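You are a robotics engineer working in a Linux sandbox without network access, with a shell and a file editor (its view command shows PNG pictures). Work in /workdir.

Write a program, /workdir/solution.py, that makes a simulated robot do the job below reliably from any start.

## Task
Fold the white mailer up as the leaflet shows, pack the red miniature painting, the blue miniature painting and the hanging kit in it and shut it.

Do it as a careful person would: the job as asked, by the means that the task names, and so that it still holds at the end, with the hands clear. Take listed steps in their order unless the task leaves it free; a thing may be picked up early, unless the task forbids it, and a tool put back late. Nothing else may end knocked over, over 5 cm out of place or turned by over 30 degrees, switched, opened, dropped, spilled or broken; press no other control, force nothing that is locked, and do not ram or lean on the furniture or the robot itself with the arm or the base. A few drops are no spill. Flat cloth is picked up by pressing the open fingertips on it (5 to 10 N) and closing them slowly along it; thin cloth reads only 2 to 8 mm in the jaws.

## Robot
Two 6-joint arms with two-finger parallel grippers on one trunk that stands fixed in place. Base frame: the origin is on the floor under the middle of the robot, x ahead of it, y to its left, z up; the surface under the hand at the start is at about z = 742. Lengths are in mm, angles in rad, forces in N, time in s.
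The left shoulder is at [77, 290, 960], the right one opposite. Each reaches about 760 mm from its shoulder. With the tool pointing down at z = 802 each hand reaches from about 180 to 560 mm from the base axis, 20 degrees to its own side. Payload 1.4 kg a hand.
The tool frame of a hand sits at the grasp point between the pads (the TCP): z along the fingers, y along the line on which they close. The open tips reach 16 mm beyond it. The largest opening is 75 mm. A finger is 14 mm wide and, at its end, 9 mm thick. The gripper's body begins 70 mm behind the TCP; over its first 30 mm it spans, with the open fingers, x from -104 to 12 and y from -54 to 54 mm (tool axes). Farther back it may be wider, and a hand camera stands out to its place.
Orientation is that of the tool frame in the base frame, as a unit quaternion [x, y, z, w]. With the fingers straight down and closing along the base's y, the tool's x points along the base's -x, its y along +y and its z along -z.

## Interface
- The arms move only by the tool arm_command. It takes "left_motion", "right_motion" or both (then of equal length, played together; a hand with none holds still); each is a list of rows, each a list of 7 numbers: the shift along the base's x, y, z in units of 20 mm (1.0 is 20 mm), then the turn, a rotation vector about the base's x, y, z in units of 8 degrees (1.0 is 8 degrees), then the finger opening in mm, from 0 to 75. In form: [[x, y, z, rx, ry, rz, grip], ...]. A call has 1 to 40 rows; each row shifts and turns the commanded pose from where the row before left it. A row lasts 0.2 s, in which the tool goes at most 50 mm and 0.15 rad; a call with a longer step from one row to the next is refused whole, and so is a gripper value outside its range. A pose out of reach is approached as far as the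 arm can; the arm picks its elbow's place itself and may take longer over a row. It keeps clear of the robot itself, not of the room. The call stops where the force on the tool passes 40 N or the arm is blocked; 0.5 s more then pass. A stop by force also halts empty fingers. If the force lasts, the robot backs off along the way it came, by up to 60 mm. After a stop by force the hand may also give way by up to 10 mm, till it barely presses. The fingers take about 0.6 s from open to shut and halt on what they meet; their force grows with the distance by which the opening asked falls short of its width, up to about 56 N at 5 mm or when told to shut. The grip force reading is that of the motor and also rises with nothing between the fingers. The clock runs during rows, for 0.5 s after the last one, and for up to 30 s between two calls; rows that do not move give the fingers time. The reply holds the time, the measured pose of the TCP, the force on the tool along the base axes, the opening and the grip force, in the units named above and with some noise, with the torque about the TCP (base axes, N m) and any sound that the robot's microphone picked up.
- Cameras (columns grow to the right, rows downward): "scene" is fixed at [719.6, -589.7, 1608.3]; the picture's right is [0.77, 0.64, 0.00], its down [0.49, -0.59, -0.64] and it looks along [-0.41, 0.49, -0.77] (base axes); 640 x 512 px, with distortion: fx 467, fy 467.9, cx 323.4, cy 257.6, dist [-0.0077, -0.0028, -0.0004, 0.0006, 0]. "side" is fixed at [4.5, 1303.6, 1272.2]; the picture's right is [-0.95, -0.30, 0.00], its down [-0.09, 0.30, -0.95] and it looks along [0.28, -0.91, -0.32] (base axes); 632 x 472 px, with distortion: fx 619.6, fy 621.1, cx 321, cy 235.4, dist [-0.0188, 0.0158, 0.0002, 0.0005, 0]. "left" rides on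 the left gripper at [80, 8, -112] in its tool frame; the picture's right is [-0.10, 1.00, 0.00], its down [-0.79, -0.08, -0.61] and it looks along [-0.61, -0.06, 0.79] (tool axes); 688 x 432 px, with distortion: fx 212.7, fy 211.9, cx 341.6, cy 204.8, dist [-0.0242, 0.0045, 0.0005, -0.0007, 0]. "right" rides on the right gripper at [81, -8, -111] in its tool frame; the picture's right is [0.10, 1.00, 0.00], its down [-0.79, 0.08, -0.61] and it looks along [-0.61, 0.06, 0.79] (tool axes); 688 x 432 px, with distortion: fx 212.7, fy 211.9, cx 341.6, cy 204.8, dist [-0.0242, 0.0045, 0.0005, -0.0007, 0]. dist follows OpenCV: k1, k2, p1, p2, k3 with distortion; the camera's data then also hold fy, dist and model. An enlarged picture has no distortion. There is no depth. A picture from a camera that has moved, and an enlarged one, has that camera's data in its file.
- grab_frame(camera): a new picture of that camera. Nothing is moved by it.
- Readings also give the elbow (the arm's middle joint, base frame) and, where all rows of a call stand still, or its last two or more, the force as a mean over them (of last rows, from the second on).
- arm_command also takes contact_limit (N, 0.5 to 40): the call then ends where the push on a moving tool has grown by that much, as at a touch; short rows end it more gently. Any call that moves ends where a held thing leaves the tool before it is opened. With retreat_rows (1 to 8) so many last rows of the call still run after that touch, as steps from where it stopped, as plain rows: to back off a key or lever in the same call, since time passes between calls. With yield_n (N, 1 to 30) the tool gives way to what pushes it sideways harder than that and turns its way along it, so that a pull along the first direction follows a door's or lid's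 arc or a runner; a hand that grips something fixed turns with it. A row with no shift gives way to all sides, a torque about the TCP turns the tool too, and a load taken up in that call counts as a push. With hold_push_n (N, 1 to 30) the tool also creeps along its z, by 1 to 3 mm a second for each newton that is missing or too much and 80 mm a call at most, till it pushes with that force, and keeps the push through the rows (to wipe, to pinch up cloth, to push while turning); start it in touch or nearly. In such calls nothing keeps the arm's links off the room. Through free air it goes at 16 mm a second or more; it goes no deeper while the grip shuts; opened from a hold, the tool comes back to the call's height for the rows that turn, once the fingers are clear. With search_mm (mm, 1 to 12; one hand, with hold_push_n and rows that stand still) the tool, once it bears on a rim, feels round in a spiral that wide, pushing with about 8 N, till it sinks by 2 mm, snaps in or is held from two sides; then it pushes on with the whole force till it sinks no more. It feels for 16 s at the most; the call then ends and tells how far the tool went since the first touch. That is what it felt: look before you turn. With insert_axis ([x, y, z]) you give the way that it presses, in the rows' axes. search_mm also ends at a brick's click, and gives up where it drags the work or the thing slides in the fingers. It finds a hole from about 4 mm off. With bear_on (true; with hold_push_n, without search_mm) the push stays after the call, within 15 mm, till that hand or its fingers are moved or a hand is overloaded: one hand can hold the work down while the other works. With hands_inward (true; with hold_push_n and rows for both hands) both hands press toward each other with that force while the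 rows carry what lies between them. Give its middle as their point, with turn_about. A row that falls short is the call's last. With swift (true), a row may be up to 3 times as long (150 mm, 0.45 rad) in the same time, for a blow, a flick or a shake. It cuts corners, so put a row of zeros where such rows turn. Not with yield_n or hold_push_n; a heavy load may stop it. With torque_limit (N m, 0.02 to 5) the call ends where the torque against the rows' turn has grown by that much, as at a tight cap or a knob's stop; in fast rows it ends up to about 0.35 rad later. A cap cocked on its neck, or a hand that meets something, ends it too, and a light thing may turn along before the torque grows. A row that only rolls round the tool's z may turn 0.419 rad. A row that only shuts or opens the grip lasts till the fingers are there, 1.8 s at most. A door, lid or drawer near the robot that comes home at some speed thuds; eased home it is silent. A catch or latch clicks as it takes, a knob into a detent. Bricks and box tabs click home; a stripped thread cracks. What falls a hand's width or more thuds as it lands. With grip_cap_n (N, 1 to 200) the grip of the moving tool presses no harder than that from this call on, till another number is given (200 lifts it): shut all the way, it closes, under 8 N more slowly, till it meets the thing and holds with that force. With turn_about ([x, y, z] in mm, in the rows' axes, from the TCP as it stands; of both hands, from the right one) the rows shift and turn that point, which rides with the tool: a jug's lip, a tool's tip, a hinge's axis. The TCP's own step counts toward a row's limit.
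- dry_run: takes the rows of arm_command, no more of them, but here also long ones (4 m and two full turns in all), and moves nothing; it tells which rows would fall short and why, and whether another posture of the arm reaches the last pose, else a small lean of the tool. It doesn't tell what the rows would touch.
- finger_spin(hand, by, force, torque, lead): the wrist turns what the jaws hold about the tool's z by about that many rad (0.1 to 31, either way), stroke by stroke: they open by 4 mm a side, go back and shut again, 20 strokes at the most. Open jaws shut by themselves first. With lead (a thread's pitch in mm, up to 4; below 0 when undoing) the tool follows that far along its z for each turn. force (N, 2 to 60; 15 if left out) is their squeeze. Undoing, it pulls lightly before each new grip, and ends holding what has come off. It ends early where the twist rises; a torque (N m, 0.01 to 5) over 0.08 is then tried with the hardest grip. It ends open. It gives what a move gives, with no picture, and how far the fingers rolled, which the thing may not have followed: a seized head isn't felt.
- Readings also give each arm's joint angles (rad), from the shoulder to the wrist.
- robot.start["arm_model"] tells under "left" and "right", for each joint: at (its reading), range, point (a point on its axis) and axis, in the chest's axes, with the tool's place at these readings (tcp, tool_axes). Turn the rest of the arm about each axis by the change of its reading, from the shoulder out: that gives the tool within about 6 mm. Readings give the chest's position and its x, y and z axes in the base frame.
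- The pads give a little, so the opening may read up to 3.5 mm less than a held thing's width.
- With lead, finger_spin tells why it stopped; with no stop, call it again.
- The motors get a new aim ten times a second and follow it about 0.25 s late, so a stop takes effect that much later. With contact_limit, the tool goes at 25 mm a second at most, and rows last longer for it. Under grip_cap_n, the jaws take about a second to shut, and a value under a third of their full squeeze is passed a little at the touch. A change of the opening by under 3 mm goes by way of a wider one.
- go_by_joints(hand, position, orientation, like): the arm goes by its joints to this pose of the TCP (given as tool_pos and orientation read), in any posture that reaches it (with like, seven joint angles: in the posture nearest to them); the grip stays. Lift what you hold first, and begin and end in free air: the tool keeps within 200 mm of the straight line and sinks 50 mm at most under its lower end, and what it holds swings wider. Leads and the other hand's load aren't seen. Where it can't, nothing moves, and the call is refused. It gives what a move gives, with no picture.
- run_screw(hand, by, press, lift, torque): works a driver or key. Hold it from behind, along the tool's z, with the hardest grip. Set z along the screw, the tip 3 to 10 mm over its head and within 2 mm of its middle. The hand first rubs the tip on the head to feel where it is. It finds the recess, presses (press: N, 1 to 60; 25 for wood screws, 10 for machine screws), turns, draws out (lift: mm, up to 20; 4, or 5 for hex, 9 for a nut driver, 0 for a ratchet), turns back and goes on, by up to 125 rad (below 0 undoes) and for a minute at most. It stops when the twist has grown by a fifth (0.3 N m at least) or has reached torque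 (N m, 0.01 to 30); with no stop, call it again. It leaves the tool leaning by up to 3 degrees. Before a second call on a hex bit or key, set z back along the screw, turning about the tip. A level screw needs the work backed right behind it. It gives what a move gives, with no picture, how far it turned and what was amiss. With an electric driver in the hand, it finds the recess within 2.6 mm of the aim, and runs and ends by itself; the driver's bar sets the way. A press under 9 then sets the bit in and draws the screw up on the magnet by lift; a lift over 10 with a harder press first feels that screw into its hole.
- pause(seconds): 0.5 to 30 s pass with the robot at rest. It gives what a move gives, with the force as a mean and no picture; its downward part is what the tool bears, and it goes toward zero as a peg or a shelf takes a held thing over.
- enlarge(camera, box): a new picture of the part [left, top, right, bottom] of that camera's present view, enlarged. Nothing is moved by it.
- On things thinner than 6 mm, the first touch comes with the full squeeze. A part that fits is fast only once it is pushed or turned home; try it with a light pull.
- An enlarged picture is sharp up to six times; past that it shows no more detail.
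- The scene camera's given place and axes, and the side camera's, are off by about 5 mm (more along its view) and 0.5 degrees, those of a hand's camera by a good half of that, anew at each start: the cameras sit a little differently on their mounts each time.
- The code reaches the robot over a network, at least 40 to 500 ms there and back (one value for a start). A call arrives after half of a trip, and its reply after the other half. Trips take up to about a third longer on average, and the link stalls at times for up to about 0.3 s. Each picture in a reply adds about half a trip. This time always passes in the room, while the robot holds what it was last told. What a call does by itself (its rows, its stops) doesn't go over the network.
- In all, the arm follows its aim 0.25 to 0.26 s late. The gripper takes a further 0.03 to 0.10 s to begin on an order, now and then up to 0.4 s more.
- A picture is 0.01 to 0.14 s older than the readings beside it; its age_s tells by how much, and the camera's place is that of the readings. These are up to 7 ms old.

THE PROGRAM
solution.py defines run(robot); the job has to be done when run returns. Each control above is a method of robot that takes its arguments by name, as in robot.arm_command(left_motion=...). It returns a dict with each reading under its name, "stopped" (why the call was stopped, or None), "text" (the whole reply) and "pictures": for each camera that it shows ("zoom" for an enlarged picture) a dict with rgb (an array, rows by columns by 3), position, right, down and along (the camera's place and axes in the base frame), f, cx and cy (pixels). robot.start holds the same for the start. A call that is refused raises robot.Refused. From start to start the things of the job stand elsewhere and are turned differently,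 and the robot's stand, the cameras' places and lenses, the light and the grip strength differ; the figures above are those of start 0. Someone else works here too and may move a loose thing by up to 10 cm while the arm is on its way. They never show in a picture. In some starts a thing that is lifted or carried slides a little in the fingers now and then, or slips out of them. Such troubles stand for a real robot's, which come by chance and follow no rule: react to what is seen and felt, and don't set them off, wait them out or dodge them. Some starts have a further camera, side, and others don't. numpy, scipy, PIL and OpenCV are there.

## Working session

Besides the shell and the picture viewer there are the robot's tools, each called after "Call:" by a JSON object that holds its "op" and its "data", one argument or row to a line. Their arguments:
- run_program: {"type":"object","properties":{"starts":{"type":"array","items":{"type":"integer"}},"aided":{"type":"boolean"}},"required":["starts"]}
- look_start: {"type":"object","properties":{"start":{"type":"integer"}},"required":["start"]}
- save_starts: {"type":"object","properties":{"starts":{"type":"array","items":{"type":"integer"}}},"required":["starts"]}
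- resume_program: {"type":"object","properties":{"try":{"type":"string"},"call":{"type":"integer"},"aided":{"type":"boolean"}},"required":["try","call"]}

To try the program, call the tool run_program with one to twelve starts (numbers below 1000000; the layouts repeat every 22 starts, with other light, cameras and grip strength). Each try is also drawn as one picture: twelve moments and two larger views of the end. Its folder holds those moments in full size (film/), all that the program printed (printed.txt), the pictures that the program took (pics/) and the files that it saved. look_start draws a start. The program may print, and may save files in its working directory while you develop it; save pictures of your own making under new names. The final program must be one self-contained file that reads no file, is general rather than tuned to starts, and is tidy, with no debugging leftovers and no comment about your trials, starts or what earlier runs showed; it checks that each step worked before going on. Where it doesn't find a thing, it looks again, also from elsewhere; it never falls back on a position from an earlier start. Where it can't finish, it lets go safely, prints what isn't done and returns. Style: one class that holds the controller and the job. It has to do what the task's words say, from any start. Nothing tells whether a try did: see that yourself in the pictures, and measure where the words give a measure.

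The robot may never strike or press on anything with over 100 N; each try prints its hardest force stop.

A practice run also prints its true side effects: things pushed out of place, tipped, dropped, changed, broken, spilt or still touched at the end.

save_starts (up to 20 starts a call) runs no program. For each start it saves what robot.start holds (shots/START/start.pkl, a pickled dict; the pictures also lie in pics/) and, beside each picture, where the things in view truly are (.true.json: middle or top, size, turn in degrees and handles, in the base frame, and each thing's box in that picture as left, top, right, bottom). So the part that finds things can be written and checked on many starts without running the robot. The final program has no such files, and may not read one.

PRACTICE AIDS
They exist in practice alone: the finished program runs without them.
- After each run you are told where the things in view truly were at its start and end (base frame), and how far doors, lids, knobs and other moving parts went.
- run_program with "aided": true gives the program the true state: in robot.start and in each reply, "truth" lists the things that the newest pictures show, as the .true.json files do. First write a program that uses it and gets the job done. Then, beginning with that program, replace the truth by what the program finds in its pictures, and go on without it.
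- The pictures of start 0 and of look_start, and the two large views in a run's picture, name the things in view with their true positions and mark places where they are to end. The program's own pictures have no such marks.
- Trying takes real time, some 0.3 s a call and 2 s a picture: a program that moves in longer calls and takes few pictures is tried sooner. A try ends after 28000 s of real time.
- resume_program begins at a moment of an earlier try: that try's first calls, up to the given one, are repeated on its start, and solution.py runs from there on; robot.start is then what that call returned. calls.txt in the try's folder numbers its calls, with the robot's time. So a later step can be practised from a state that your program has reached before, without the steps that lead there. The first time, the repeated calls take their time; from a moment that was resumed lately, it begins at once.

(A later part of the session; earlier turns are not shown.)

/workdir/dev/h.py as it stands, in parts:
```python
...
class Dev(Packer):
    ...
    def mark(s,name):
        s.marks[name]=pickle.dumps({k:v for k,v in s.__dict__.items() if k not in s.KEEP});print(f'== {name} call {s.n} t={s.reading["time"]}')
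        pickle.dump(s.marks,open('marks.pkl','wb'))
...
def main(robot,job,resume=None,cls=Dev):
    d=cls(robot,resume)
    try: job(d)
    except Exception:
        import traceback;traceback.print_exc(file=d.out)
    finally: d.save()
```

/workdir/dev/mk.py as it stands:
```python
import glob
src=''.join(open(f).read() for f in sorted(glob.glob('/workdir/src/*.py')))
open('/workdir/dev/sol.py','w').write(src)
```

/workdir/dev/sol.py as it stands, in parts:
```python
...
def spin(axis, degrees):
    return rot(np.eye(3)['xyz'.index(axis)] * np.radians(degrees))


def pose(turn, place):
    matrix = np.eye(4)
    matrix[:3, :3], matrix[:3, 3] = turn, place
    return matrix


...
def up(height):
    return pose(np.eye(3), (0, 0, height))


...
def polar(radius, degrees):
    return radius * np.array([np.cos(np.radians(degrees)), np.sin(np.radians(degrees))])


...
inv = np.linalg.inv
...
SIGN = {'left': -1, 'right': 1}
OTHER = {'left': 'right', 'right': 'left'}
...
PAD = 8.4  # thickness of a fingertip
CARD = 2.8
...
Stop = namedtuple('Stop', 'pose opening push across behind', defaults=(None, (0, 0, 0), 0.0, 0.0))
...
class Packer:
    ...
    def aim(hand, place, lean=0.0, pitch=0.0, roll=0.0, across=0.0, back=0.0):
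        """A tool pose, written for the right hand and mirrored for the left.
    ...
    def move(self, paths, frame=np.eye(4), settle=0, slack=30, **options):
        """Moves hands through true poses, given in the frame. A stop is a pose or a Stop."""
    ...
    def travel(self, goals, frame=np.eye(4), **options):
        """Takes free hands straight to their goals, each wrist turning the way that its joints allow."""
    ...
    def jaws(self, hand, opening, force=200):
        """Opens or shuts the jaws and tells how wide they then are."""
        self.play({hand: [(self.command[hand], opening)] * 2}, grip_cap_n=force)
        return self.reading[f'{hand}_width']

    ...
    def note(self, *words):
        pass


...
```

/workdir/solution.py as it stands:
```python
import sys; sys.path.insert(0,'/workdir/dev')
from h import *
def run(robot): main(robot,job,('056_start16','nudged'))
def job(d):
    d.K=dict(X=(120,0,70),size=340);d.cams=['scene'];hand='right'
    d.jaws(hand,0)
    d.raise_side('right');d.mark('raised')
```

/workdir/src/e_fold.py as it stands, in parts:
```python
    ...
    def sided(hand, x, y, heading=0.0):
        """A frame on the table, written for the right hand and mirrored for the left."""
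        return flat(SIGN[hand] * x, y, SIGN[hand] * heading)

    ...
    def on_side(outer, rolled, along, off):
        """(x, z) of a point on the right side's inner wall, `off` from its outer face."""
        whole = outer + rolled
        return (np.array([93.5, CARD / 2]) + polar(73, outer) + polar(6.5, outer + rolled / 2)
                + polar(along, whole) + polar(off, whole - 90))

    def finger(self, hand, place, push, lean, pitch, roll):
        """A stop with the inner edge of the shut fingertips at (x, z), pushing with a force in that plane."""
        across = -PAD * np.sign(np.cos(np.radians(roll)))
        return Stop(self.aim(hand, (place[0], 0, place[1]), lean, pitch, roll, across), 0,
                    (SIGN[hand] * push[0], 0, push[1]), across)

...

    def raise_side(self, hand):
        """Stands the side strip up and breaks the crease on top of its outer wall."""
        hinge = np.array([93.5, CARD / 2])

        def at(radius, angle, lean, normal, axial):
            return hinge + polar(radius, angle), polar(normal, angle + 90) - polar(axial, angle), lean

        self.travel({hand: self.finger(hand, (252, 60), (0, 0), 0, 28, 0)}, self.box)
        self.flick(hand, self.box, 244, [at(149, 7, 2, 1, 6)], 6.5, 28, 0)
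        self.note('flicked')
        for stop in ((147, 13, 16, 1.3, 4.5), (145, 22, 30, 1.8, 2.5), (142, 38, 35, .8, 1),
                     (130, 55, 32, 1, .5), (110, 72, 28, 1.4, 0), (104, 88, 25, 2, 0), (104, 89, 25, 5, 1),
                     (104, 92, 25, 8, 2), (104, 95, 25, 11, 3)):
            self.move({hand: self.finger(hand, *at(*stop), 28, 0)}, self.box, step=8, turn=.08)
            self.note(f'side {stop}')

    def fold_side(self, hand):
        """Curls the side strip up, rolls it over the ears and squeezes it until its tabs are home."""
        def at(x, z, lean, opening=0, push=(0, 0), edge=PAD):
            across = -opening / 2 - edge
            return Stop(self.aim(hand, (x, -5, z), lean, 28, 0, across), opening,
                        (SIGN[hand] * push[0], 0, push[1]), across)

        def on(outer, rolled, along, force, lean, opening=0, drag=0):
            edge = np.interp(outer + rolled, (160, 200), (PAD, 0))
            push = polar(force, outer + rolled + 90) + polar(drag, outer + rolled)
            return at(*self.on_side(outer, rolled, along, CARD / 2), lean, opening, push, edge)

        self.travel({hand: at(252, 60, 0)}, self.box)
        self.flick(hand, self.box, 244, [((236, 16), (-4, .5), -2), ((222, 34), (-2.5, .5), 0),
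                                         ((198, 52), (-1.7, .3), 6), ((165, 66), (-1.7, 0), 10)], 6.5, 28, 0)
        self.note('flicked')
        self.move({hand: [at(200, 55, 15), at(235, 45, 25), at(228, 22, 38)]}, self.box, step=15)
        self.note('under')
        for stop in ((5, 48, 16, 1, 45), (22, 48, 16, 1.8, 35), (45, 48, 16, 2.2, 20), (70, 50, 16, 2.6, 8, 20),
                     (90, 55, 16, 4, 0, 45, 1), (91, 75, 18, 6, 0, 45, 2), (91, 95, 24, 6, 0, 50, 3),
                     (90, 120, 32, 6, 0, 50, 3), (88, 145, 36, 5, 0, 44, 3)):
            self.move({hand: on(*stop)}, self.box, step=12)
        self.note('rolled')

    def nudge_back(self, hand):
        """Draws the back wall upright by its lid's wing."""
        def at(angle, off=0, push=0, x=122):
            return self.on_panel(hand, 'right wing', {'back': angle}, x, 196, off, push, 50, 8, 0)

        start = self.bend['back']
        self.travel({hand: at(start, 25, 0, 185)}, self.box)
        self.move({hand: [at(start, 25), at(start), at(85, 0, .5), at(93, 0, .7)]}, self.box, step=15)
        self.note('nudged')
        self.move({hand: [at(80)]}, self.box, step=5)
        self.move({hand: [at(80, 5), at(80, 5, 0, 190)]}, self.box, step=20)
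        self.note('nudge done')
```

Call:
{"op": "resume_program", "data": {
  "try": "056_start16",
  "call": 241,
  "aided": true
}}

```text
start 16: the program ran to its end; ended at 523 s after 26 calls; force stops 0; side effects: art mailer front is still touched; picture: runs/064_start16/film.png
truly, at the start (base frame, mm): white mailer middle [402.0, -49.0, 743.0], turned -135.0 degrees; red miniature painting middle [449.0, 318.0, 750.0], turned -33.0 degrees; white mailer inside top [405.0, -52.0, 745.0], turned -135.0 degrees; blue miniature painting middle [315.0, 251.0, 750.0], turned 2.0 degrees; hanging kit middle [384.0, -348.0, 750.0], turned 81.0 degrees; white mailer right outer wall middle [310.0, -140.0, 743.0], turned to -0.0 degrees (shut 90.0, open 0.0); white mailer right wall top middle [281.0, -168.0, 743.0], turned to 0.0 degrees (shut 90.0, open 0.0); white mailer right front ear middle [256.0, -64.0, 743.0], turned to -0.0 degrees (shut 90.0, open 0.0); white mailer right inner wall middle [253.0, -195.0, 743.0], turned to 0.0 degrees (shut 90.0, open 0.0); white mailer right back ear middle [384.0, -195.0, 743.0], turned to 0.0 degrees (shut 90.0, open 0.0); white mailer left front ear middle [420.0, 97.0, 743.0], turned to -0.0 degrees (shut 90.0, open 0.0); white mailer front wall middle [337.0, 17.0, 743.0], turned to 0.0 degrees (shut 90.0, open 0.0); white mailer back wall middle [468.0, -115.0, 743.0], turned to -0.0 degrees (shut 90.0, open 0.0); white mailer left wall top middle [523.0, 70.0, 743.0], turned to 0.0 degrees (shut 90.0, open 0.0); white mailer right lid wing middle [453.0, -256.0, 743.0], turned to 0.0 degrees (shut 90.0, open 0.0); white mailer left outer wall middle [495.0, 42.0, 743.0], turned to -0.0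 degrees (shut 90.0, open 0.0)
truly, at the end (base frame, mm): white mailer middle [408.0, -24.0, 744.0], turned -91.0 degrees; red miniature painting middle [360.0, 397.0, 750.0], turned -20.0 degrees; white mailer inside top [412.0, -24.0, 745.0], turned -91.0 degrees; blue miniature painting middle [478.0, 397.0, 750.0], turned -20.0 degrees; hanging kit middle [351.0, -540.0, 750.0], turned 19.0 degrees; white mailer left front ear middle [346.0, 92.0, 778.0], turned to -5.9 degrees (shut 90.0, open 0.0); white mailer front wall middle [347.0, -23.0, 779.0], turned to 82.9 degrees (shut 90.0, open 0.0); white mailer right front ear middle [371.0, -111.0, 781.0], turned to 95.6 degrees (shut 90.0, open 0.0); white mailer right lid wing middle [464.0, -134.0, 871.0], turned to 1.4 degrees (shut 90.0, open 0.0); white mailer lid middle [466.0, -24.0, 871.0], turned to 1.3 degrees (shut 90.0, open 0.0); white mailer right back ear middle [439.0, -111.0, 779.0], turned to 95.8 degrees (shut 90.0, open 0.0); white mailer left outer wall middle [410.0, 106.0, 744.0], turned to 0.0 degrees (shut 90.0, open 0.0); white mailer back wall middle [466.0, -24.0, 780.0], turned to 88.8 degrees (shut 90.0, open 0.0); white mailer left wall top middle [410.0, 146.0, 744.0], turned to 0.5 degrees (shut 90.0, open 0.0); white mailer left back ear middle [473.0, 90.0, 779.0], turned to -14.0 degrees (shut 90.0, open 0.0); white mailer tuck flap middle [466.0, -24.0, 959.0], turned to 0.2 degrees (shut 90.0, open 0.0)
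truly, parts that move: white mailer right outer wall turns from 90 (shut) to 0 (open) degrees: -0 at the start, -0 to 10.5 on the way, 0.9 at the end; white mailer right wall top turns from 90 (shut) to 0 (open) degrees: 0 at the start, 0 to 12.9 on the way, 3.3 at the end; white mailer right front ear turns from 90 (shut) to 0 (open) degrees: -0 at the start, -0 to 95.6 on the way, 95.6 at the end; white mailer right inner wall turns from 90 (shut) to 0 (open) degrees: 0 at the start, -1.6 to 12.4 on the way, -1.5 at the end; white mailer right back ear turns from 90 (shut) to 0 (open) degrees: 0 at the start, 0 to 95.8 on the way, 95.8 at the end; white mailer left front ear turns from 90 (shut) to 0 (open) degrees: -0 at the start, -5.9 to -0 on the way, -5.9 at the end; white mailer front wall turns from 90 (shut) to 0 (open) degrees: 0 at the start, 0 to 82.9 on the way, 82.9 at the end; white mailer back wall turns from 90 (shut) to 0 (open) degrees: -0 at the start, -0 to 88.9 on the way, 88.8 at the end
```

```bash
cd /workdir; ./w r all 5 360
```

```text
/workdir/runs/064_start16
resumed nudged 241 [np.float64(0.0), np.float64(0.2)]
[503] flicked r:[246.5 1.8 22.3] l3 p29 F[ 3.6 3.4 -2.8] w0.0
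 #0 flicked ro=2 rt=6 ri=6 lfe=-6 F=83 B=89 L=1 lbe=-14 | dM [-1. -1. -0.] 
[505] side (147, 13, 16, 1.3, 4.5) r:[243.4 1.6 35.4] l16 p29 F[ 3.7 -0. 0.1] w0.0
 #1 side (147, 13, 16, 1.3, 4.5) ro=5 rt=10 ri=9 lfe=-6 F=83 B=89 L=1 lbe=-14 | dM [-1. -1. -0.] 
[507] side (145, 22, 30, 1.8, 2.5) r:[234.8 1.7 55.4] l30 p28 F[ 1.9 -1.5 1.4] w0.0
 #2 side (145, 22, 30, 1.8, 2.5) ro=10 rt=13 ri=12 lfe=-6 F=83 B=89 L=1 lbe=-14 | dM [-1. -0. -0.] 
[509] side (142, 38, 35, 0.8, 1) r:[209.9 1. 86.1] l36 p28 F[ 0.9 2.1 -0.3] w0.0
 #3 side (142, 38, 35, 0.8, 1) rt=3 ri=-2 lfe=-6 F=83 B=89 rw=1 lbe=-14 | dM [-1. -1. -0.] 
[512] side (130, 55, 32, 1, 0.5) r:[170.1 -2.2 106.8] l33 p28 F[ 1.1 0.4 -1.2] w0.0
 #4 side (130, 55, 32, 1, 0.5) rt=3 rfe=96 ri=-2 rbe=96 lfe=-6 F=83 rw=1 lbe=-14 | dM [-1. -1. -0.] 
[514] side (110, 72, 28, 1.4, 0) r:[127.2 -0.9 106.5] l30 p28 F[ 1.6 -2.8 0.2] w0.0
 #5 side (110, 72, 28, 1.4, 0) rt=3 rfe=96 ri=-2 rbe=96 lfe=-6 F=83 rw=1 lbe=-14 | dM [-1. -1. -0.] 
[517] side (104, 88, 25, 2, 0) r:[ 94.8 -2.2 105.8] l28 p28 F[-0.1 -0.1 -2.1] w0.0
 #6 side (104, 88, 25, 2, 0) rt=3 rfe=96 rbe=96 lfe=-6 F=83 rw=1 L=1 lbe=-14 | dM [-1. -1. -0.] 
[519] side (104, 89, 25, 5, 1) r:[ 84.5 -4.2 109. ] l30 p27 F[ 0.5 -0.6 0.8] w0.0
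 #7 side (104, 89, 25, 5, 1) rfe=96 rbe=96 lfe=-6 F=83 B=89 rw=1 L=1 lbe=-14 | dM [-1. -1. -0.] 
[521] side (104, 92, 25, 8, 2) r:[ 70.5 -10.8 109.5] l32 p25 F[ 0.1 -1.4 1.7] w0.0
 #8 side (104, 92, 25, 8, 2) rfe=96 rbe=96 lfe=-6 F=83 B=89 rw=1 L=1 lbe=-14 | dM [-1. -1. -0.] 
[522] side (104, 95, 25, 11, 3) r:[ 56.9 -16.6 109.7] l34 p24 F[ 1.7 -6.1 -0.3] w0.0
 #9 side (104, 95, 25, 11, 3) rfe=96 rbe=96 lfe=-6 F=83 B=89 rw=1 L=1 lbe=-14 | dM [-1. -1. -0.] 
== raised call 267 t=522.4
```

```bash
cd /workdir; python3 - <<'E'
s=open('src/e_fold.py').read()
a=s.index("    def raise_side");b=s.index("    def fold_side")
s=s[:a]+'''    def raise_side(self, hand, grip):
        """Stands the side strip up and breaks the crease on top of its outer wall."""
        def at(radius, angle, lean, normal=0, axial=0):
            return self.finger(hand, (93.5, CARD / 2) + polar(radius, angle),
                               polar(normal, angle + 90) - polar(axial, angle), lean, 15, 0)

        edge = self.box @ self.sided(hand, -93.5, 0)
        self.travel({hand: at(190, 18, 50)}, self.box)
        self.move({OTHER[hand]: [grip, up(1) @ edge @ pose(spin('y', -10 * SIGN[hand]), (0, 0, 0)) @ inv(edge) @ grip]},
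                  turn=.06)
        self.note('tilted')
        self.move({hand: [at(175, 6, 55), at(122, 8, 55)]}, self.box, step=20)
        self.note('under')
        self.move({OTHER[hand]: [grip, Stop(grip, None, (0, 0, -8))]}, turn=.06, step=10)
        self.note('down')
        for stop in ((120, 22, 52, 1.8), (116, 38, 45, 1, .5), (110, 58, 35, 1.4, 1), (106, 76, 28, 1.8, 1), (104, 88, 25, 2, 0),
                     (104, 89, 25, 5, 1), (104, 92, 25, 8, 2), (104, 95, 25, 11, 3)):
            self.move({hand: at(*stop)}, self.box, step=12, turn=.08)
            self.note(f'side {stop}')

'''+s[b:]
open('src/e_fold.py','w').write(s)
E
sed -i "s/d.raise_side('right')/d.raise_side('right',d.g)/" solution.py
cd dev; python3 mk.py; python3 dry.py
```

```text
dry ok, seconds 22
```

Call:
{"op": "resume_program", "data": {
  "try": "056_start16",
  "call": 241,
  "aided": true
}}

```text
start 16: the program ran to its end; ended at 519 s after 24 calls; force stops 0; side effects: art mailer front is still touched; art mailer right dust is still touched; art mailer right inner is still touched; picture: runs/065_start16/film.png
truly, at the start (base frame, mm): white mailer middle [402.0, -49.0, 743.0], turned -135.0 degrees; red miniature painting middle [449.0, 318.0, 750.0], turned -33.0 degrees; white mailer inside top [405.0, -52.0, 745.0], turned -135.0 degrees; blue miniature painting middle [315.0, 251.0, 750.0], turned 2.0 degrees; hanging kit middle [384.0, -348.0, 750.0], turned 81.0 degrees; white mailer right outer wall middle [310.0, -140.0, 743.0], turned to -0.0 degrees (shut 90.0, open 0.0); white mailer right wall top middle [281.0, -168.0, 743.0], turned to 0.0 degrees (shut 90.0, open 0.0); white mailer right front ear middle [256.0, -64.0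, 743.0], turned to -0.0 degrees (shut 90.0, open 0.0); white mailer right inner wall middle [253.0, -195.0, 743.0], turned to 0.0 degrees (shut 90.0, open 0.0); white mailer right back ear middle [384.0, -195.0, 743.0], turned to 0.0 degrees (shut 90.0, open 0.0); white mailer left front ear middle [420.0, 97.0, 743.0], turned to -0.0 degrees (shut 90.0, open 0.0); white mailer front wall middle [337.0, 17.0, 743.0], turned to 0.0 degrees (shut 90.0, open 0.0); white mailer back wall middle [468.0, -115.0, 743.0], turned to -0.0 degrees (shut 90.0, open 0.0); white mailer left wall top middle [523.0, 70.0, 743.0], turned to 0.0 degrees (shut 90.0, open 0.0); white mailer right lid wing middle [453.0, -256.0, 743.0], turned to 0.0 degrees (shut 90.0, open 0.0); white mailer left outer wall middle [495.0, 42.0, 743.0], turned to -0.0 degrees (shut 90.0, open 0.0)
truly, at the end (base frame, mm): white mailer middle [409.0, -22.0, 743.0], turned -90.0 degrees; red miniature painting middle [360.0, 397.0, 750.0], turned -20.0 degrees; white mailer inside top [413.0, -22.0, 745.0], turned -90.0 degrees; blue miniature painting middle [478.0, 397.0, 750.0], turned -20.0 degrees; hanging kit middle [351.0, -540.0, 750.0], turned 19.0 degrees; white mailer right inner wall middle [408.0, -96.0, 855.0], turned to 11.9 degrees (shut 90.0, open 0.0); white mailer right wall top middle [408.0, -114.0, 820.0], turned to 16.3 degrees (shut 90.0, open 0.0); white mailer left front ear middle [346.0, 93.0, 778.0], turned to -6.7 degrees (shut 90.0, open 0.0); white mailer front wall middle [348.0, -22.0, 779.0], turned to 82.8 degrees (shut 90.0, open 0.0); white mailer right lid wing middle [469.0, -132.0, 871.0], turned to 1.2 degrees (shut 90.0, open 0.0); white mailer right outer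 wall middle [408.0, -115.0, 780.0], turned to 90.6 degrees (shut 90.0, open 0.0); white mailer right front ear middle [372.0, -110.0, 781.0], turned to 95.6 degrees (shut 90.0, open 0.0); white mailer right back ear middle [442.0, -109.0, 780.0], turned to 98.8 degrees (shut 90.0, open 0.0); white mailer left outer wall middle [409.0, 108.0, 744.0], turned to 0.6 degrees (shut 90.0, open 0.0); white mailer lid middle [470.0, -23.0, 871.0], turned to 1.0 degrees (shut 90.0, open 0.0); white mailer left wall top middle [410.0, 147.0, 744.0], turned to 1.2 degrees (shut 90.0, open 0.0)
truly, parts that move: white mailer right outer wall turns from 90 (shut) to 0 (open) degrees: -0 at the start, -0 to 90.6 on the way, 90.6 at the end; white mailer right wall top turns from 90 (shut) to 0 (open) degrees: 0 at the start, 0 to 16.3 on the way, 16.3 at the end; white mailer right front ear turns from 90 (shut) to 0 (open) degrees: -0 at the start, -0 to 95.6 on the way, 95.6 at the end; white mailer right inner wall turns from 90 (shut) to 0 (open) degrees: 0 at the start, 0 to 11.9 on the way, 11.9 at the end; white mailer right back ear turns from 90 (shut) to 0 (open) degrees: 0 at the start, 0 to 98.8 on the way, 98.8 at the end; white mailer left front ear turns from 90 (shut) to 0 (open) degrees: -0 at the start, -7.2 to -0 on the way, -6.7 at the end; white mailer front wall turns from 90 (shut) to 0 (open) degrees: 0 at the start, 0 to 82.8 on the way, 82.8 at the end; white mailer back wall turns from 90 (shut) to 0 (open) degrees: -0 at the start, -0 to 88.9 on the way, 87.4 at the end
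```

```bash
cd /workdir; ./w b all 6 300
```

```text
/workdir/runs/065_start16
resumed nudged 241 [np.float64(0.0), np.float64(0.2)]
[497] tilted l:[-64.2 -64.1 54.3] l44 p7 F[ 1.6 -0.1 2.3] w2.6 r:[279.1 0.5 55.3] l50 p15 F[-1. -1.2 0.3] w0.0
 #0 tilted rfe=96 lfe=-7 F=82 B=88 lt=2 lo=7 L=1 lbe=-14 | dM [-1. -1. -0.] tilt10
[500] under l:[-64.2 -64.2 54.3] l44 p7 F[ 1.2 1.6 -0.1] w2.6 r:[217.7 -0. 12. ] l55 p15 F[ 3.9 4.7 -5.1] w0.0
 #1 under rfe=96 lfe=-7 F=82 B=88 lt=2 lo=7 lbe=-14 | dM [-1. -1. -0.] tilt10
[503] down l:[-57.5 -65.9 43.7] l34 p6 F[0.9 0.1 6.8] w2.6 r:[217.8 -0.4 11.6] l55 p15 F[ 0.4 1.2 -1. ] w0.0
 #2 down ro=12 rt=6 rfe=96 ri=6 lfe=-7 F=83 B=87 lt=1 lbe=-14 | dM [-1. -2. -0.] 
[505] side (120, 22, 52, 1.8) l:[-57.2 -66.2 43.7] l34 p6 F[0.1 0.4 6.7] w2.6 r:[205.6 -1. 43.3] l53 p15 F[-0.4 0.2 -1.9] w0.0
 #3 side (120, 22, 52, 1.8) ro=23 rt=8 rfe=96 ri=8 rbe=96 lfe=-7 F=83 B=87 lt=1 lbe=-14 | dM [-1. -2. -0.] 
[507] side (116, 38, 45, 1, 0.5) l:[-57.3 -66.2 43.7] l34 p6 F[0.8 0.6 7.1] w2.6 r:[188.6 -0.9 69.1] l46 p15 F[ 2.9 6.3 -3.2] w0.0
 #4 side (116, 38, 45, 1, 0.5) ro=37 rt=8 rfe=96 ri=7 rbe=96 lfe=-7 F=83 lt=1 rw=1 lbe=-14 | dM [-1. -2. -0.] 
[509] side (110, 58, 35, 1.4, 1) l:[-57.2 -66.2 43.7] l34 p6 F[-0.4 -0.1 6.8] w2.6 r:[154.6 -1.6 93. ] l36 p15 F[ 0.3 0.9 -0.8] w0.0
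 #5 side (110, 58, 35, 1.4, 1) ro=57 rt=8 rfe=96 ri=7 rbe=96 lfe=-7 F=83 lt=1 rw=1 lbe=-14 | dM [-1. -2. -0.] 
[511] side (106, 76, 28, 1.8, 1) l:[-57.3 -66.2 43.7] l34 p6 F[ 0. -0.4 6.8] w2.6 r:[122.5 -2.1 102.2] l29 p15 F[ 1.8 -3.1 -2.3] w0.0
 #6 side (106, 76, 28, 1.8, 1) ro=76 rt=6 rfe=96 ri=5 rbe=96 lfe=-7 F=83 lt=1 rw=1 lbe=-14 | dM [-1. -2. -0.] 
[513] side (104, 88, 25, 2, 0) l:[-57.3 -66.2 43.7] l34 p6 F[ 0.4 -0.2 7.1] w2.6 r:[ 98.8 -2.4 104.2] l26 p15 F[ 1.5 -2.2 1.5] w0.0
 #7 side (104, 88, 25, 2, 0) ro=89 rt=5 rfe=96 ri=5 rbe=96 lfe=-7 F=83 lt=1 rw=1 L=1 | dM [-1. -2. -0.] 
[515] side (104, 89, 25, 5, 1) l:[-57.3 -66.2 43.7] l34 p6 F[-0. 0.3 6. ] w2.6 r:[ 92.9 -2.7 104.7] l27 p14 F[ 2.2 -2.8 -0.4] w0.0
 #8 side (104, 89, 25, 5, 1) ro=90 rt=8 rfe=96 ri=6 rbe=96 lfe=-7 F=83 lt=1 rw=1 L=1 | dM [-1. -2. -0.] 
[517] side (104, 92, 25, 8, 2) l:[-57.4 -66.1 43.7] l34 p6 F[ 0.2 -0.5 7.5] w2.6 r:[ 85.5 -1.7 105.9] l28 p15 F[2.9 3. 1.8] w0.0
 #9 side (104, 92, 25, 8, 2) ro=90 rt=13 rfe=96 ri=10 rbe=96 lfe=-7 F=83 lt=1 rw=1 L=1 | dM [-1. -1. -0.] 
[518] side (104, 95, 25, 11, 3) l:[-57.7 -65.9 43.7] l34 p6 F[ 0.1 -0.3 7.8] w2.6 r:[ 80.1 -0.7 105.5] l28 p15 F[ 7.4 -1.8 2.8] w0.0
 #10 side (104, 95, 25, 11, 3) ro=91 rt=16 rfe=96 ri=12 rbe=99 lfe=-7 F=83 lt=1 rw=1 L=1 | dM [-3. -0.1 1. ] 
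== raised call 265 t=518.4
```

View /tmp/v.png

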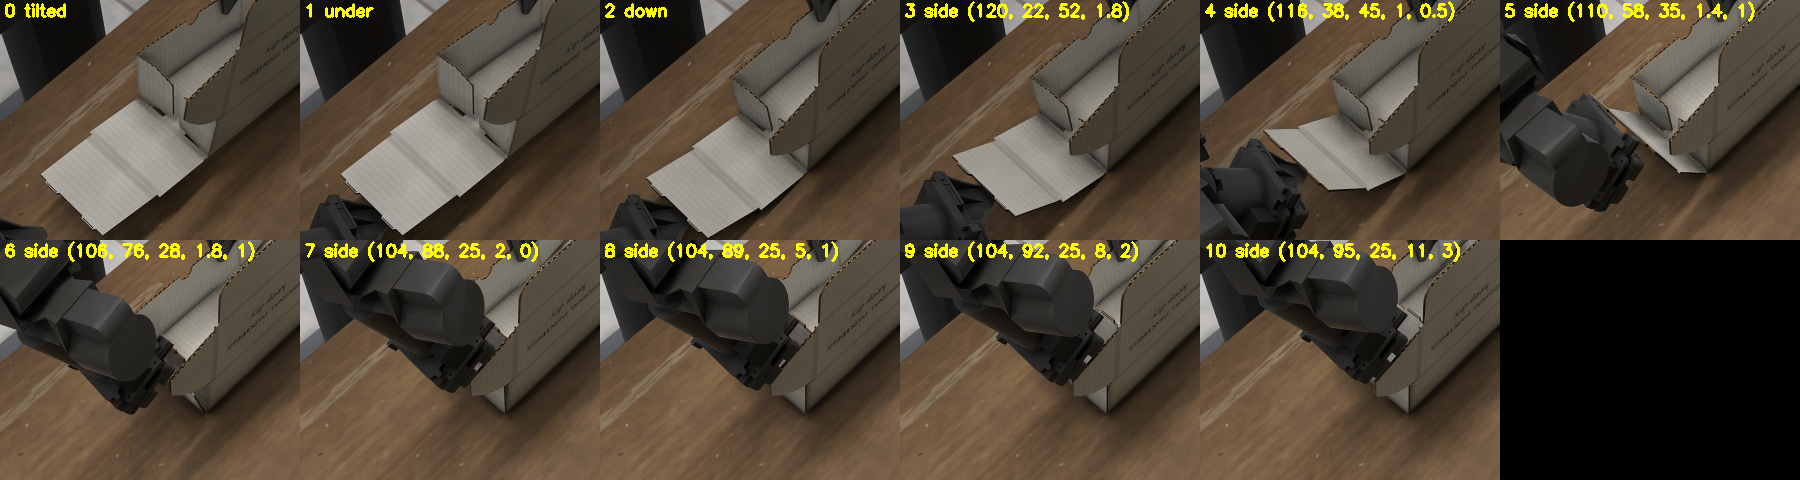

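```bash
cd /workdir; python3 - <<'E'
s=open('src/e_fold.py').read()
a=s.index("    def fold_side");b=s.index("    def nudge_back")
s=s[:a]+'''    def fold_side(self, hand):
        """Rolls the side strip over the ears and squeezes it until its tabs are home."""
        def on(rolled, along, force, lean, opening=0, drag=0):
            across = -opening / 2 - np.interp(rolled, (70, 110), (PAD, 0))
            (x, z), push = self.on_side(90, rolled, along, CARD / 2), polar(force, 180 + rolled) + polar(drag, 90 + rolled)
            return Stop(self.aim(hand, (x, -8, z), lean, 24, 0, across), opening, (SIGN[hand] * push[0], 0, push[1]), across)

        for stop in ((36, 26, 12, 22), (48, 26, 10, 18), (70, 26, 8, 12, 10, 1), (90, 28, 8, 4, 30, 2), (105, 30, 9, 0, 46, 3),
                     (118, 32, 11, 0, 50, 3), (135, 34, 8, 0, 48, 3), (155, 36, 7, 0, 36, 3)):
            self.move({hand: on(*stop)}, self.box, step=10, turn=.08)
            self.note(f'side {stop}')

'''+s[b:]
open('src/e_fold.py','w').write(s)
E
cat > solution.py <<'E'
import sys; sys.path.insert(0,'/workdir/dev')
from h import *
def run(robot): main(robot,job,('065_start16','raised'))
def job(d):
    d.K=dict(X=(100,0,60),size=300);d.cams=['scene'];hand='right'
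    d.fold_side('right');d.mark('rolled')
    A=lambda z,x=90:d.aim(hand,(x,-8,z),0,24)
    d.move({hand:[(A(34),26),(A(32),18)]},d.box,step=5);d.note('down')
    for f in (10,20,40):
        d.jaws(hand,f/40,f);d.note(f'squeeze {f}');print(d.reading['right_finger_force'])
    for o in (50,):
        d.jaws(hand,o);d.note(f'open {o}')
    d.move({hand:A(110)},d.box);d.note('done');d.mark('rs')
E
cd dev; python3 mk.py; python3 dry.py
```

```text
0.0
0.0
0.0
dry ok, seconds 21
```

Call:
{"op": "resume_program", "data": {
  "try": "065_start16",
  "call": 265,
  "aided": true
}}

```text
start 16: the program ran to its end; ended at 549 s after 28 calls; force stops 0; side effects: art mailer front is still touched; art mailer right inner is still touched; picture: runs/066_start16/film.png
truly, at the start (base frame, mm): white mailer middle [402.0, -49.0, 743.0], turned -135.0 degrees; red miniature painting middle [449.0, 318.0, 750.0], turned -33.0 degrees; white mailer inside top [405.0, -52.0, 745.0], turned -135.0 degrees; blue miniature painting middle [315.0, 251.0, 750.0], turned 2.0 degrees; hanging kit middle [384.0, -348.0, 750.0], turned 81.0 degrees; white mailer right outer wall middle [310.0, -140.0, 743.0], turned to -0.0 degrees (shut 90.0, open 0.0); white mailer right wall top middle [281.0, -168.0, 743.0], turned to 0.0 degrees (shut 90.0, open 0.0); white mailer right front ear middle [256.0, -64.0, 743.0], turned to -0.0 degrees (shut 90.0, open 0.0); white mailer right inner wall middle [253.0, -195.0, 743.0], turned to 0.0 degrees (shut 90.0, open 0.0); white mailer right back ear middle [384.0, -195.0, 743.0], turned to 0.0 degrees (shut 90.0, open 0.0); white mailer left front ear middle [420.0, 97.0, 743.0], turned to -0.0 degrees (shut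 90.0, open 0.0); white mailer front wall middle [337.0, 17.0, 743.0], turned to 0.0 degrees (shut 90.0, open 0.0); white mailer back wall middle [468.0, -115.0, 743.0], turned to -0.0 degrees (shut 90.0, open 0.0); white mailer left wall top middle [523.0, 70.0, 743.0], turned to 0.0 degrees (shut 90.0, open 0.0); white mailer right lid wing middle [453.0, -256.0, 743.0], turned to 0.0 degrees (shut 90.0, open 0.0); white mailer left outer wall middle [495.0, 42.0, 743.0], turned to -0.0 degrees (shut 90.0, open 0.0)
truly, at the end (base frame, mm): white mailer middle [410.0, -22.0, 744.0], turned -90.0 degrees; red miniature painting middle [360.0, 397.0, 750.0], turned -20.0 degrees; white mailer inside top [414.0, -22.0, 745.0], turned -90.0 degrees; blue miniature painting middle [478.0, 397.0, 750.0], turned -20.0 degrees; hanging kit middle [351.0, -540.0, 750.0], turned 19.0 degrees; white mailer right inner wall middle [410.0, -107.0, 834.0], turned to 16.0 degrees (shut 90.0, open 0.0); white mailer left front ear middle [347.0, 93.0, 778.0], turned to -6.6 degrees (shut 90.0, open 0.0); white mailer right wall top middle [410.0, -141.0, 813.0], turned to 66.9 degrees (shut 90.0, open 0.0); white mailer front wall middle [349.0, -22.0, 779.0], turned to 83.0 degrees (shut 90.0, open 0.0); white mailer right lid wing middle [474.0, -131.0, 871.0], turned to -0.2 degrees (shut 90.0, open 0.0); white mailer right front ear middle [374.0, -113.0, 781.0], turned to 85.9 degrees (shut 90.0, open 0.0); white mailer right outer wall middle [410.0, -129.0, 777.0], turned to 67.5 degrees (shut 90.0, open 0.0); white mailer right back ear middle [443.0, -109.0, 780.0], turned to 95.8 degrees (shut 90.0, open 0.0); white mailer left outer wall middle [410.0, 108.0, 744.0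], turned to 0.5 degrees (shut 90.0, open 0.0); white mailer lid middle [474.0, -22.0, 871.0], turned to 0.2 degrees (shut 90.0, open 0.0); white mailer left wall top middle [410.0, 148.0, 744.0], turned to 1.1 degrees (shut 90.0, open 0.0)
truly, parts that move: white mailer right outer wall turns from 90 (shut) to 0 (open) degrees: -0 at the start, -0 to 90.7 on the way, 67.5 at the end; white mailer right wall top turns from 90 (shut) to 0 (open) degrees: 0 at the start, 0 to 90.7 on the way, 66.9 at the end; white mailer right front ear turns from 90 (shut) to 0 (open) degrees: -0 at the start, -0 to 116.2 on the way, 85.9 at the end; white mailer right inner wall turns from 90 (shut) to 0 (open) degrees: 0 at the start, 0 to 26.8 on the way, 16 at the end; white mailer right back ear turns from 90 (shut) to 0 (open) degrees: 0 at the start, 0 to 100.1 on the way, 95.8 at the end; white mailer left front ear turns from 90 (shut) to 0 (open) degrees: -0 at the start, -7.2 to -0 on the way, -6.6 at the end; white mailer front wall turns from 90 (shut) to 0 (open) degrees: 0 at the start, 0 to 85.9 on the way, 83 at the end; white mailer back wall turns from 90 (shut) to 0 (open) degrees: -0 at the start, -0 to 88.9 on the way, 86.5 at the end
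```

```bash
cd /workdir; ./w r all 7 260
```

```text
/workdir/runs/066_start16
resumed raised 265 [np.float64(0.2), np.float64(0.8)]
[520] side (36, 26, 12, 22) r:[ 59.6 -14.5 100.5] l27 p22 F[0.1 7.6 0.5] w0.0
 #0 side (36, 26, 12, 22) ro=91 rt=46 rfe=96 ri=11 rbe=100 lfe=-7 F=86 B=87 | dM [-3. -1.1 1. ] tilt3
[522] side (48, 26, 10, 18) r:[ 58.8 -14.6 96.9] l23 p23 F[0.3 4.9 1.5] w0.0
 #1 side (48, 26, 10, 18) ro=91 rt=51 rfe=96 ri=11 rbe=99 lfe=-7 F=86 B=87 | dM [-3. -1.1 1. ] tilt3
[524] side (70, 26, 8, 12, 10, 1) r:[ 64.3 -16.3 85.3] l15 p22 F[ 1.5 -2.8 3.6] w9.8
 #2 side (70, 26, 8, 12, 10, 1) ro=89 rt=66 rfe=96 ri=11 rbe=96 lfe=-7 F=83 B=87 | dM [-3. -1.1 -0. ] 
[526] side (90, 28, 8, 4, 30, 2) r:[ 72.2 -16. 78.6] l6 p23 F[ 1.6 -4.2 7. ] w29.6
 #3 side (90, 28, 8, 4, 30, 2) ro=74 rt=91 rfe=90 ri=10 rbe=96 lfe=-7 F=83 B=87 | dM [-3. -1.1 -0. ] 
[528] side (105, 30, 9, 0, 46, 3) r:[ 71.9 -14.2 76.8] l2 p23 F[-0.2 -3.6 12.6] w45.7
 #4 side (105, 30, 9, 0, 46, 3) ro=75 rt=85 rfe=91 ri=18 rbe=96 lfe=-7 F=83 B=87 | dM [-3. -1.1 -0. ] 
[530] side (118, 32, 11, 0, 50, 3) r:[ 75. -14.5 75.7] l2 p23 F[-1.2 -5.8 18.8] w49.2
 #5 side (118, 32, 11, 0, 50, 3) ro=73 rt=81 rfe=86 ri=24 rbe=96 lfe=-7 F=83 B=87 | dM [-3. -1.1 -0. ] 
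[532] side (135, 34, 8, 0, 48, 3) r:[ 76.2 -13.3 75.5] l2 p24 F[-5.4 -4.8 22.3] w48.5
 #6 side (135, 34, 8, 0, 48, 3) ro=73 rt=80 rfe=86 ri=26 rbe=96 lfe=-7 F=83 B=87 | dM [-3. -1.1 1. ] 
[534] side (155, 36, 7, 0, 36, 3) r:[ 82.7 -14. 73.2] l1 p24 F[-4.9 -6.3 26.4] w37.3
 #7 side (155, 36, 7, 0, 36, 3) ro=73 rt=80 rfe=86 ri=27 rbe=96 lfe=-7 F=83 B=87 | dM [-3. -1.1 1. ] 
== rolled call 281 t=534.2
[538] down r:[ 81. -10.9 74.8] l2 p25 F[ 2. -10. 26.5] w18.4
 #8 down ro=78 rt=88 rfe=100 ri=14 rbe=96 lfe=-7 F=83 B=87 | dM [-3. -0.1 1. ] 
[541] squeeze 10 r:[81.6 -9.7 74. ] l2 p25 F[ 2.9 -11.1 25.4] w0.0
 #9 squeeze 10 ro=84 rt=88 rfe=115 ri=10 rbe=96 lfe=-7 F=84 B=86 | dM [-3. -0.1 1. ] 
26.3
[542] squeeze 20 r:[81.3 -9.6 74. ] l2 p25 F[ 3.1 -11.2 26.3] w0.0
 #10 squeeze 20 ro=84 rt=88 rfe=116 ri=10 rbe=96 lfe=-7 F=84 B=86 | dM [-3. -0.1 1. ] 
25.8
[544] squeeze 40 r:[81.1 -9.4 74. ] l2 p25 F[ 2.2 -10.7 24.9] w0.0
 #11 squeeze 40 ro=84 rt=88 rfe=116 ri=10 rbe=96 lfe=-7 F=84 B=86 | dM [-3. -0.1 1. ] 
25.8
[546] open 50 r:[67.9 -7.8 76.5] l4 p26 F[ 0.4 -9.9 26.1] w49.4
 #12 open 50 ro=75 rt=88 rfe=93 ri=13 rbe=96 lfe=-7 F=83 B=86 | dM [-3. 0.9 1. ] 
[548] done r:[ 90.1 -10.9 110.3] l1 p23 F[-0.2 -0.4 -2.4] w49.5
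 #13 done ro=68 rt=67 rfe=86 ri=16 rbe=96 lfe=-7 F=83 lt=1 | dM [-3. 0.9 1. ] 
== rs call 293 t=548.4
```

```bash
cd /workdir; python3 - <<'E'
s=open('src/e_fold.py').read()
a=s.index("    def raise_side");b=s.index("    def nudge_back")
s=s[:a]+'''    def fold_side(self, hand, grip):
        """Stands the side strip up, rolls it over the ears and squeezes it until its tabs are home."""
        def on(outer, rolled, along, lean, opening=0, force=0, drag=0):
            across, whole = -opening / 2 - np.interp(rolled, (70, 110), (PAD, 0)), outer + rolled
            (x, z), push = self.on_side(outer, rolled, along, CARD / 2), polar(force, whole + 90) + polar(drag, whole)
            return Stop(self.aim(hand, (x, -8, z), lean, 22, 0, across), opening, (SIGN[hand] * push[0], 0, push[1]), across)

        edge = self.box @ self.sided(hand, -93.5, 0)
        self.travel({hand: on(18, 0, 110, 50)}, self.box)
        self.move({OTHER[hand]: [grip, up(1) @ edge @ pose(spin('y', -10 * SIGN[hand]), (0, 0, 0)) @ inv(edge) @ grip]},
                  turn=.06)
        self.move({hand: [on(7, 0, 95, 55), on(9, 0, 42, 55)]}, self.box, step=20)
        self.move({OTHER[hand]: [grip, Stop(grip, None, (0, 0, -8))]}, turn=.06, step=10)
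        self.note('down')
        self.move({hand: [on(*stop) for stop in ((22, 0, 40, 52, 0, 1.8), (38, 0, 36, 45, 0, 1, -.5), (58, 0, 30, 35, 20, 1.4, -1),
                                                 (76, 0, 26, 28, 45, 1.8, -1), (88, 0, 24, 22, 55, 2))]}, self.box, step=12, turn=.08)
        self.note('up')
        for stop in ((90, 15, 24, 22, 55, 7, -3), (90, 32, 24, 20, 55, 12, -4), (90, 55, 26, 12, 55, 9), (90, 80, 28, 4, 55, 8, 2),
                     (90, 105, 30, 0, 55, 9, 3), (90, 120, 32, 0, 55, 12, 3), (90, 138, 34, 0, 50, 8, 3), (90, 157, 36, 0, 38, 7, 3)):
            self.move({hand: on(*stop)}, self.box, step=10, turn=.08)
            self.note(f'side {stop}')

'''+s[b:]
open('src/e_fold.py','w').write(s)
s=open('solution.py').read()
s=s.replace("('065_start16','raised')","('056_start16','nudged')").replace("d.fold_side('right')","d.jaws(hand,0);d.fold_side('right',d.g)").replace("0,24)","0,22)")
open('solution.py','w').write(s)
E
cd dev; python3 mk.py; python3 dry.py
```

```text
0.0
0.0
0.0
dry ok, seconds 35
```

Call:
{"op": "resume_program", "data": {
  "try": "056_start16",
  "call": 241,
  "aided": true
}}

```text
start 16: the program ran to its end; ended at 537 s after 36 calls; force stops 0; side effects: art mailer front is still touched; picture: runs/067_start16/film.png
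truly, at the start (base frame, mm): white mailer middle [402.0, -49.0, 743.0], turned -135.0 degrees; red miniature painting middle [449.0, 318.0, 750.0], turned -33.0 degrees; white mailer inside top [405.0, -52.0, 745.0], turned -135.0 degrees; blue miniature painting middle [315.0, 251.0, 750.0], turned 2.0 degrees; hanging kit middle [384.0, -348.0, 750.0], turned 81.0 degrees; white mailer right outer wall middle [310.0, -140.0, 743.0], turned to -0.0 degrees (shut 90.0, open 0.0); white mailer right wall top middle [281.0, -168.0, 743.0], turned to 0.0 degrees (shut 90.0, open 0.0); white mailer right front ear middle [256.0, -64.0, 743.0], turned to -0.0 degrees (shut 90.0, open 0.0); white mailer right inner wall middle [253.0, -195.0, 743.0], turned to 0.0 degrees (shut 90.0, open 0.0); white mailer right back ear middle [384.0, -195.0, 743.0], turned to 0.0 degrees (shut 90.0, open 0.0); white mailer left front ear middle [420.0, 97.0, 743.0], turned to -0.0 degrees (shut 90.0, open 0.0); white mailer front wall middle [337.0, 17.0, 743.0], turned to 0.0 degrees (shut 90.0, open 0.0); white mailer back wall middle [468.0, -115.0, 743.0], turned to -0.0 degrees (shut 90.0, open 0.0); white mailer left wall top middle [523.0, 70.0, 743.0], turned to 0.0 degrees (shut 90.0, open 0.0); white mailer right lid wing middle [453.0, -256.0, 743.0], turned to 0.0 degrees (shut 90.0, open 0.0); white mailer left outer wall middle [495.0, 42.0, 743.0], turned to -0.0 degrees (shut 90.0, open 0.0)
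truly, at the end (base frame, mm): white mailer middle [406.0, -28.0, 744.0], turned -92.0 degrees; red miniature painting middle [360.0, 397.0, 750.0], turned -20.0 degrees; white mailer inside top [410.0, -28.0, 745.0], turned -92.0 degrees; blue miniature painting middle [478.0, 397.0, 750.0], turned -20.0 degrees; hanging kit middle [351.0, -540.0, 750.0], turned 19.0 degrees; white mailer right inner wall middle [403.0, -131.0, 818.0], turned to 63.1 degrees (shut 90.0, open 0.0); white mailer left front ear middle [345.0, 89.0, 778.0], turned to -6.6 degrees (shut 90.0, open 0.0); white mailer front wall middle [344.0, -26.0, 779.0], turned to 82.1 degrees (shut 90.0, open 0.0); white mailer right lid wing middle [465.0, -139.0, 871.0], turned to 1.4 degrees (shut 90.0, open 0.0); white mailer right wall top middle [402.0, -166.0, 804.0], turned to 47.6 degrees (shut 90.0, open 0.0); white mailer right front ear middle [367.0, -118.0, 782.0], turned to 87.0 degrees (shut 90.0, open 0.0); white mailer right back ear middle [436.0, -119.0, 780.0], turned to 89.4 degrees (shut 90.0, open 0.0); white mailer right outer wall middle [402.0, -144.0, 772.0], turned to 51.5 degrees (shut 90.0, open 0.0); white mailer left outer wall middle [410.0, 102.0, 744.0], turned to 0.5 degrees (shut 90.0, open 0.0); white mailer lid middle [469.0, -30.0, 871.0], turned to 1.2 degrees (shut 90.0, open 0.0); white mailer left wall top middle [411.0, 142.0, 744.0], turned to 1.1 degrees (shut 90.0, open 0.0)
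truly, parts that move: white mailer right outer wall turns from 90 (shut) to 0 (open) degrees: -0 at the start, -0 to 90.5 on the way, 51.5 at the end; white mailer right wall top turns from 90 (shut) to 0 (open) degrees: 0 at the start, 0 to 84.7 on the way, 47.6 at the end; white mailer right front ear turns from 90 (shut) to 0 (open) degrees: -0 at the start, -0 to 95.6 on the way, 87 at the end; white mailer right inner wall turns from 90 (shut) to 0 (open) degrees: 0 at the start, 0 to 111.3 on the way, 63.1 at the end; white mailer right back ear turns from 90 (shut) to 0 (open) degrees: 0 at the start, 0 to 95.8 on the way, 89.4 at the end; white mailer left front ear turns from 90 (shut) to 0 (open) degrees: -0 at the start, -7.5 to -0 on the way, -6.6 at the end; white mailer front wall turns from 90 (shut) to 0 (open) degrees: 0 at the start, 0 to 84.6 on the way, 82.1 at the end; white mailer back wall turns from 90 (shut) to 0 (open) degrees: -0 at the start, -0 to 88.9 on the way, 86.5 at the end
```

```bash
cd /workdir; ./w r all 8 230
```

```text
/workdir/runs/067_start16
resumed nudged 241 [np.float64(0.0), np.float64(0.2)]
[502] down r:[218.8 -7.8 12.1] l55 p22 F[ 0.9 1.2 -0.3] w0.0
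 #0 down ro=12 rt=6 rfe=96 ri=6 lfe=-7 F=82 B=87 lt=1 lbe=-14 | dM [ 0. -2. -0.] 
[506] up r:[124.6 -8.9 95.9] l24 p22 F[ 0.5 -1.1 -0.4] w54.9
 #1 up ro=89 rt=6 rfe=96 ri=5 rbe=96 lfe=-7 F=82 lt=1 rw=1 lbe=-14 | dM [ 0. -2. -0.] 
[508] side (90, 15, 24, 22, 55, 7, -3) r:[110.4 -10.4 92.6] l24 p21 F[2. 4.1 2.6] w54.8
 #2 side (90, 15, 24, 22, 55, 7, -3) ro=90 rt=16 rfe=96 ri=12 rbe=96 lfe=-7 F=82 lt=1 rw=1 lbe=-14 | dM [ 0. -2. -0.] 
[510] side (90, 32, 24, 20, 55, 12, -4) r:[ 98.4 -14.4 84.3] l22 p21 F[ 1.9 -0.9 3.4] w55.0
 #3 side (90, 32, 24, 20, 55, 12, -4) ro=90 rt=43 rfe=96 ri=13 rbe=96 lfe=-7 F=85 lt=1 rw=1 L=1 | dM [ 0. -2. -0.] tilt2
[512] side (90, 55, 26, 12, 55, 9) r:[ 95.7 -11.8 82.6] l13 p21 F[ 3.4 -1.9 2.3] w55.2
 #4 side (90, 55, 26, 12, 55, 9) ro=90 rt=55 rfe=96 ri=13 rbe=96 lfe=-7 F=83 lt=1 rw=1 L=1 | dM [ 0. -2. -0.] 
[513] side (90, 80, 28, 4, 55, 8, 2) r:[ 92.1 -11.6 75.5] l4 p21 F[ 5. -4.6 3.5] w55.2
 #5 side (90, 80, 28, 4, 55, 8, 2) ro=90 rt=80 rfe=96 ri=10 rbe=96 lfe=-7 F=82 B=87 rw=1 L=1 | dM [ 0. -2. -0.] 
[515] side (90, 105, 30, 0, 55, 9, 3) r:[ 92. -14.4 62.2] l-2 p21 F[ 2.9 -4.2 3.8] w54.9
 #6 side (90, 105, 30, 0, 55, 9, 3) ro=90 rt=84 rfe=95 ri=41 rbe=96 lfe=-7 F=82 B=87 rw=1 L=1 | dM [ 0. -2. -0.] 
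[518] side (90, 120, 32, 0, 55, 12, 3) r:[107.5 -26.6 44.2] l-5 p18 F[-2.2 0.7 2.3] w55.1
 #7 side (90, 120, 32, 0, 55, 12, 3) ro=89 rt=84 rfe=89 ri=80 rbe=90 lfe=-7 F=83 B=87 lt=1 rw=1 | dM [ 0. -2. -0.] 
[519] side (90, 138, 34, 0, 50, 8, 3) r:[106.2 -25.6 41.1] l-4 p19 F[-2.8 -0.9 2.3] w50.5
 #8 side (90, 138, 34, 0, 50, 8, 3) ro=89 rt=84 rfe=89 ri=84 rbe=89 lfe=-7 F=83 B=87 lt=1 rw=1 | dM [ 0.1 -3. -1. ] 
[521] side (90, 157, 36, 0, 38, 7, 3) r:[102.6 -24.6 36.7] l-2 p19 F[-6.7 0.1 3.9] w38.9
 #9 side (90, 157, 36, 0, 38, 7, 3) ro=89 rt=83 rfe=89 ri=85 rbe=89 lfe=-7 F=83 B=87 lt=1 rw=1 | dM [ 2.1 -3. -1. ] 
== rolled call 265 t=521.1
[525] down r:[ 91.1 -12.2 34.3] l-0 p21 F[-0.2 -1.6 3.1] w17.7
 #10 down ro=90 rt=77 rfe=92 ri=92 rbe=90 lfe=-7 F=82 B=87 lt=1 rw=1 | dM [ 4.1 -2.9 -1. ] 
[527] squeeze 10 r:[ 90.6 -11.8 34.5] l-0 p21 F[ 0.7 -1. 3. ] w16.1
 #11 squeeze 10 ro=90 rt=75 rfe=92 ri=96 rbe=91 lfe=-7 F=82 B=87 lt=1 rw=1 | dM [ 3.1 -2.9 -1. ] 
8.8
[530] squeeze 20 r:[ 90.9 -12. 34.2] l-0 p21 F[ 2.9 -1.2 6.2] w13.8
 #12 squeeze 20 ro=90 rt=71 rfe=92 ri=102 rbe=92 lfe=-7 F=82 B=87 lt=1 rw=1 | dM [ 3.1 -2.9 -1. ] 
17.9
[532] squeeze 40 r:[ 93.1 -11.6 34.6] l-1 p21 F[ 1.1 -0.2 3.3] w8.3
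 #13 squeeze 40 ro=90 rt=69 rfe=90 ri=111 rbe=90 lfe=-7 F=82 B=87 lt=1 rw=1 | dM [ 3.1 -2.9 -1. ] 
38.2
[534] open 50 r:[90.3 -8.8 33.9] l-0 p22 F[ 1.5 -1.6 2.2] w49.7
 #14 open 50 ro=88 rt=65 rfe=89 ri=87 rbe=89 lfe=-7 F=82 B=86 lt=1 rw=1 | dM [ 3.1 -2.9 -1. ] 
[536] done r:[ 90.6 -9. 110. ] l-0 p22 F[ 2.2 -4.5 -1.6] w49.7
 #15 done ro=52 rt=48 rfe=87 ri=63 rbe=89 lfe=-7 F=82 lt=1 rw=1 L=1 | dM [ 3.1 -2.9 -1. ] 
== rs call 277 t=535.9
```

```bash
cd /workdir; cat > solution.py <<'E'
import sys; sys.path.insert(0,'/workdir/dev')
from h import *
def run(robot): main(robot,job,('067_start16','rolled'))
def job(d):
    d.K=dict(X=(90,0,50),size=260);d.cams=['scene'];hand='right'
    A=lambda z,y=30,x=92,p=48:d.aim(hand,(x,y,z),0,p)
    d.move({hand:[(A(38,0,p=32),44),(A(36,14,p=42),44),(A(32,26),40),(A(26),30),(A(24),22)]},d.box,step=5,grip_cap_n=200);d.note('down')
    d.jaws(hand,0,30);d.note('30');print(d.reading['right_finger_force'])
    d.jaws(hand,7,10);d.note('10');print(d.reading['right_finger_force'])
    for f in (8,16,24,30):
        d.move({hand:Stop(A(14),None,(0,0,-f),0,60)},d.box,step=4);d.note(f'push {f}')
    d.jaws(hand,9,8);d.note('9');print(d.reading['right_finger_force'])
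    d.move({hand:A(18)},d.box,step=8);d.note('off')
    for o in (50,):
        d.jaws(hand,o);d.note(f'open {o}')
    d.move({hand:A(110,0)},d.box);d.note('done')
E
cd dev; python3 mk.py; python3 dry.py
```

```text
2.5
2.5
2.5
dry ok, seconds 29
```

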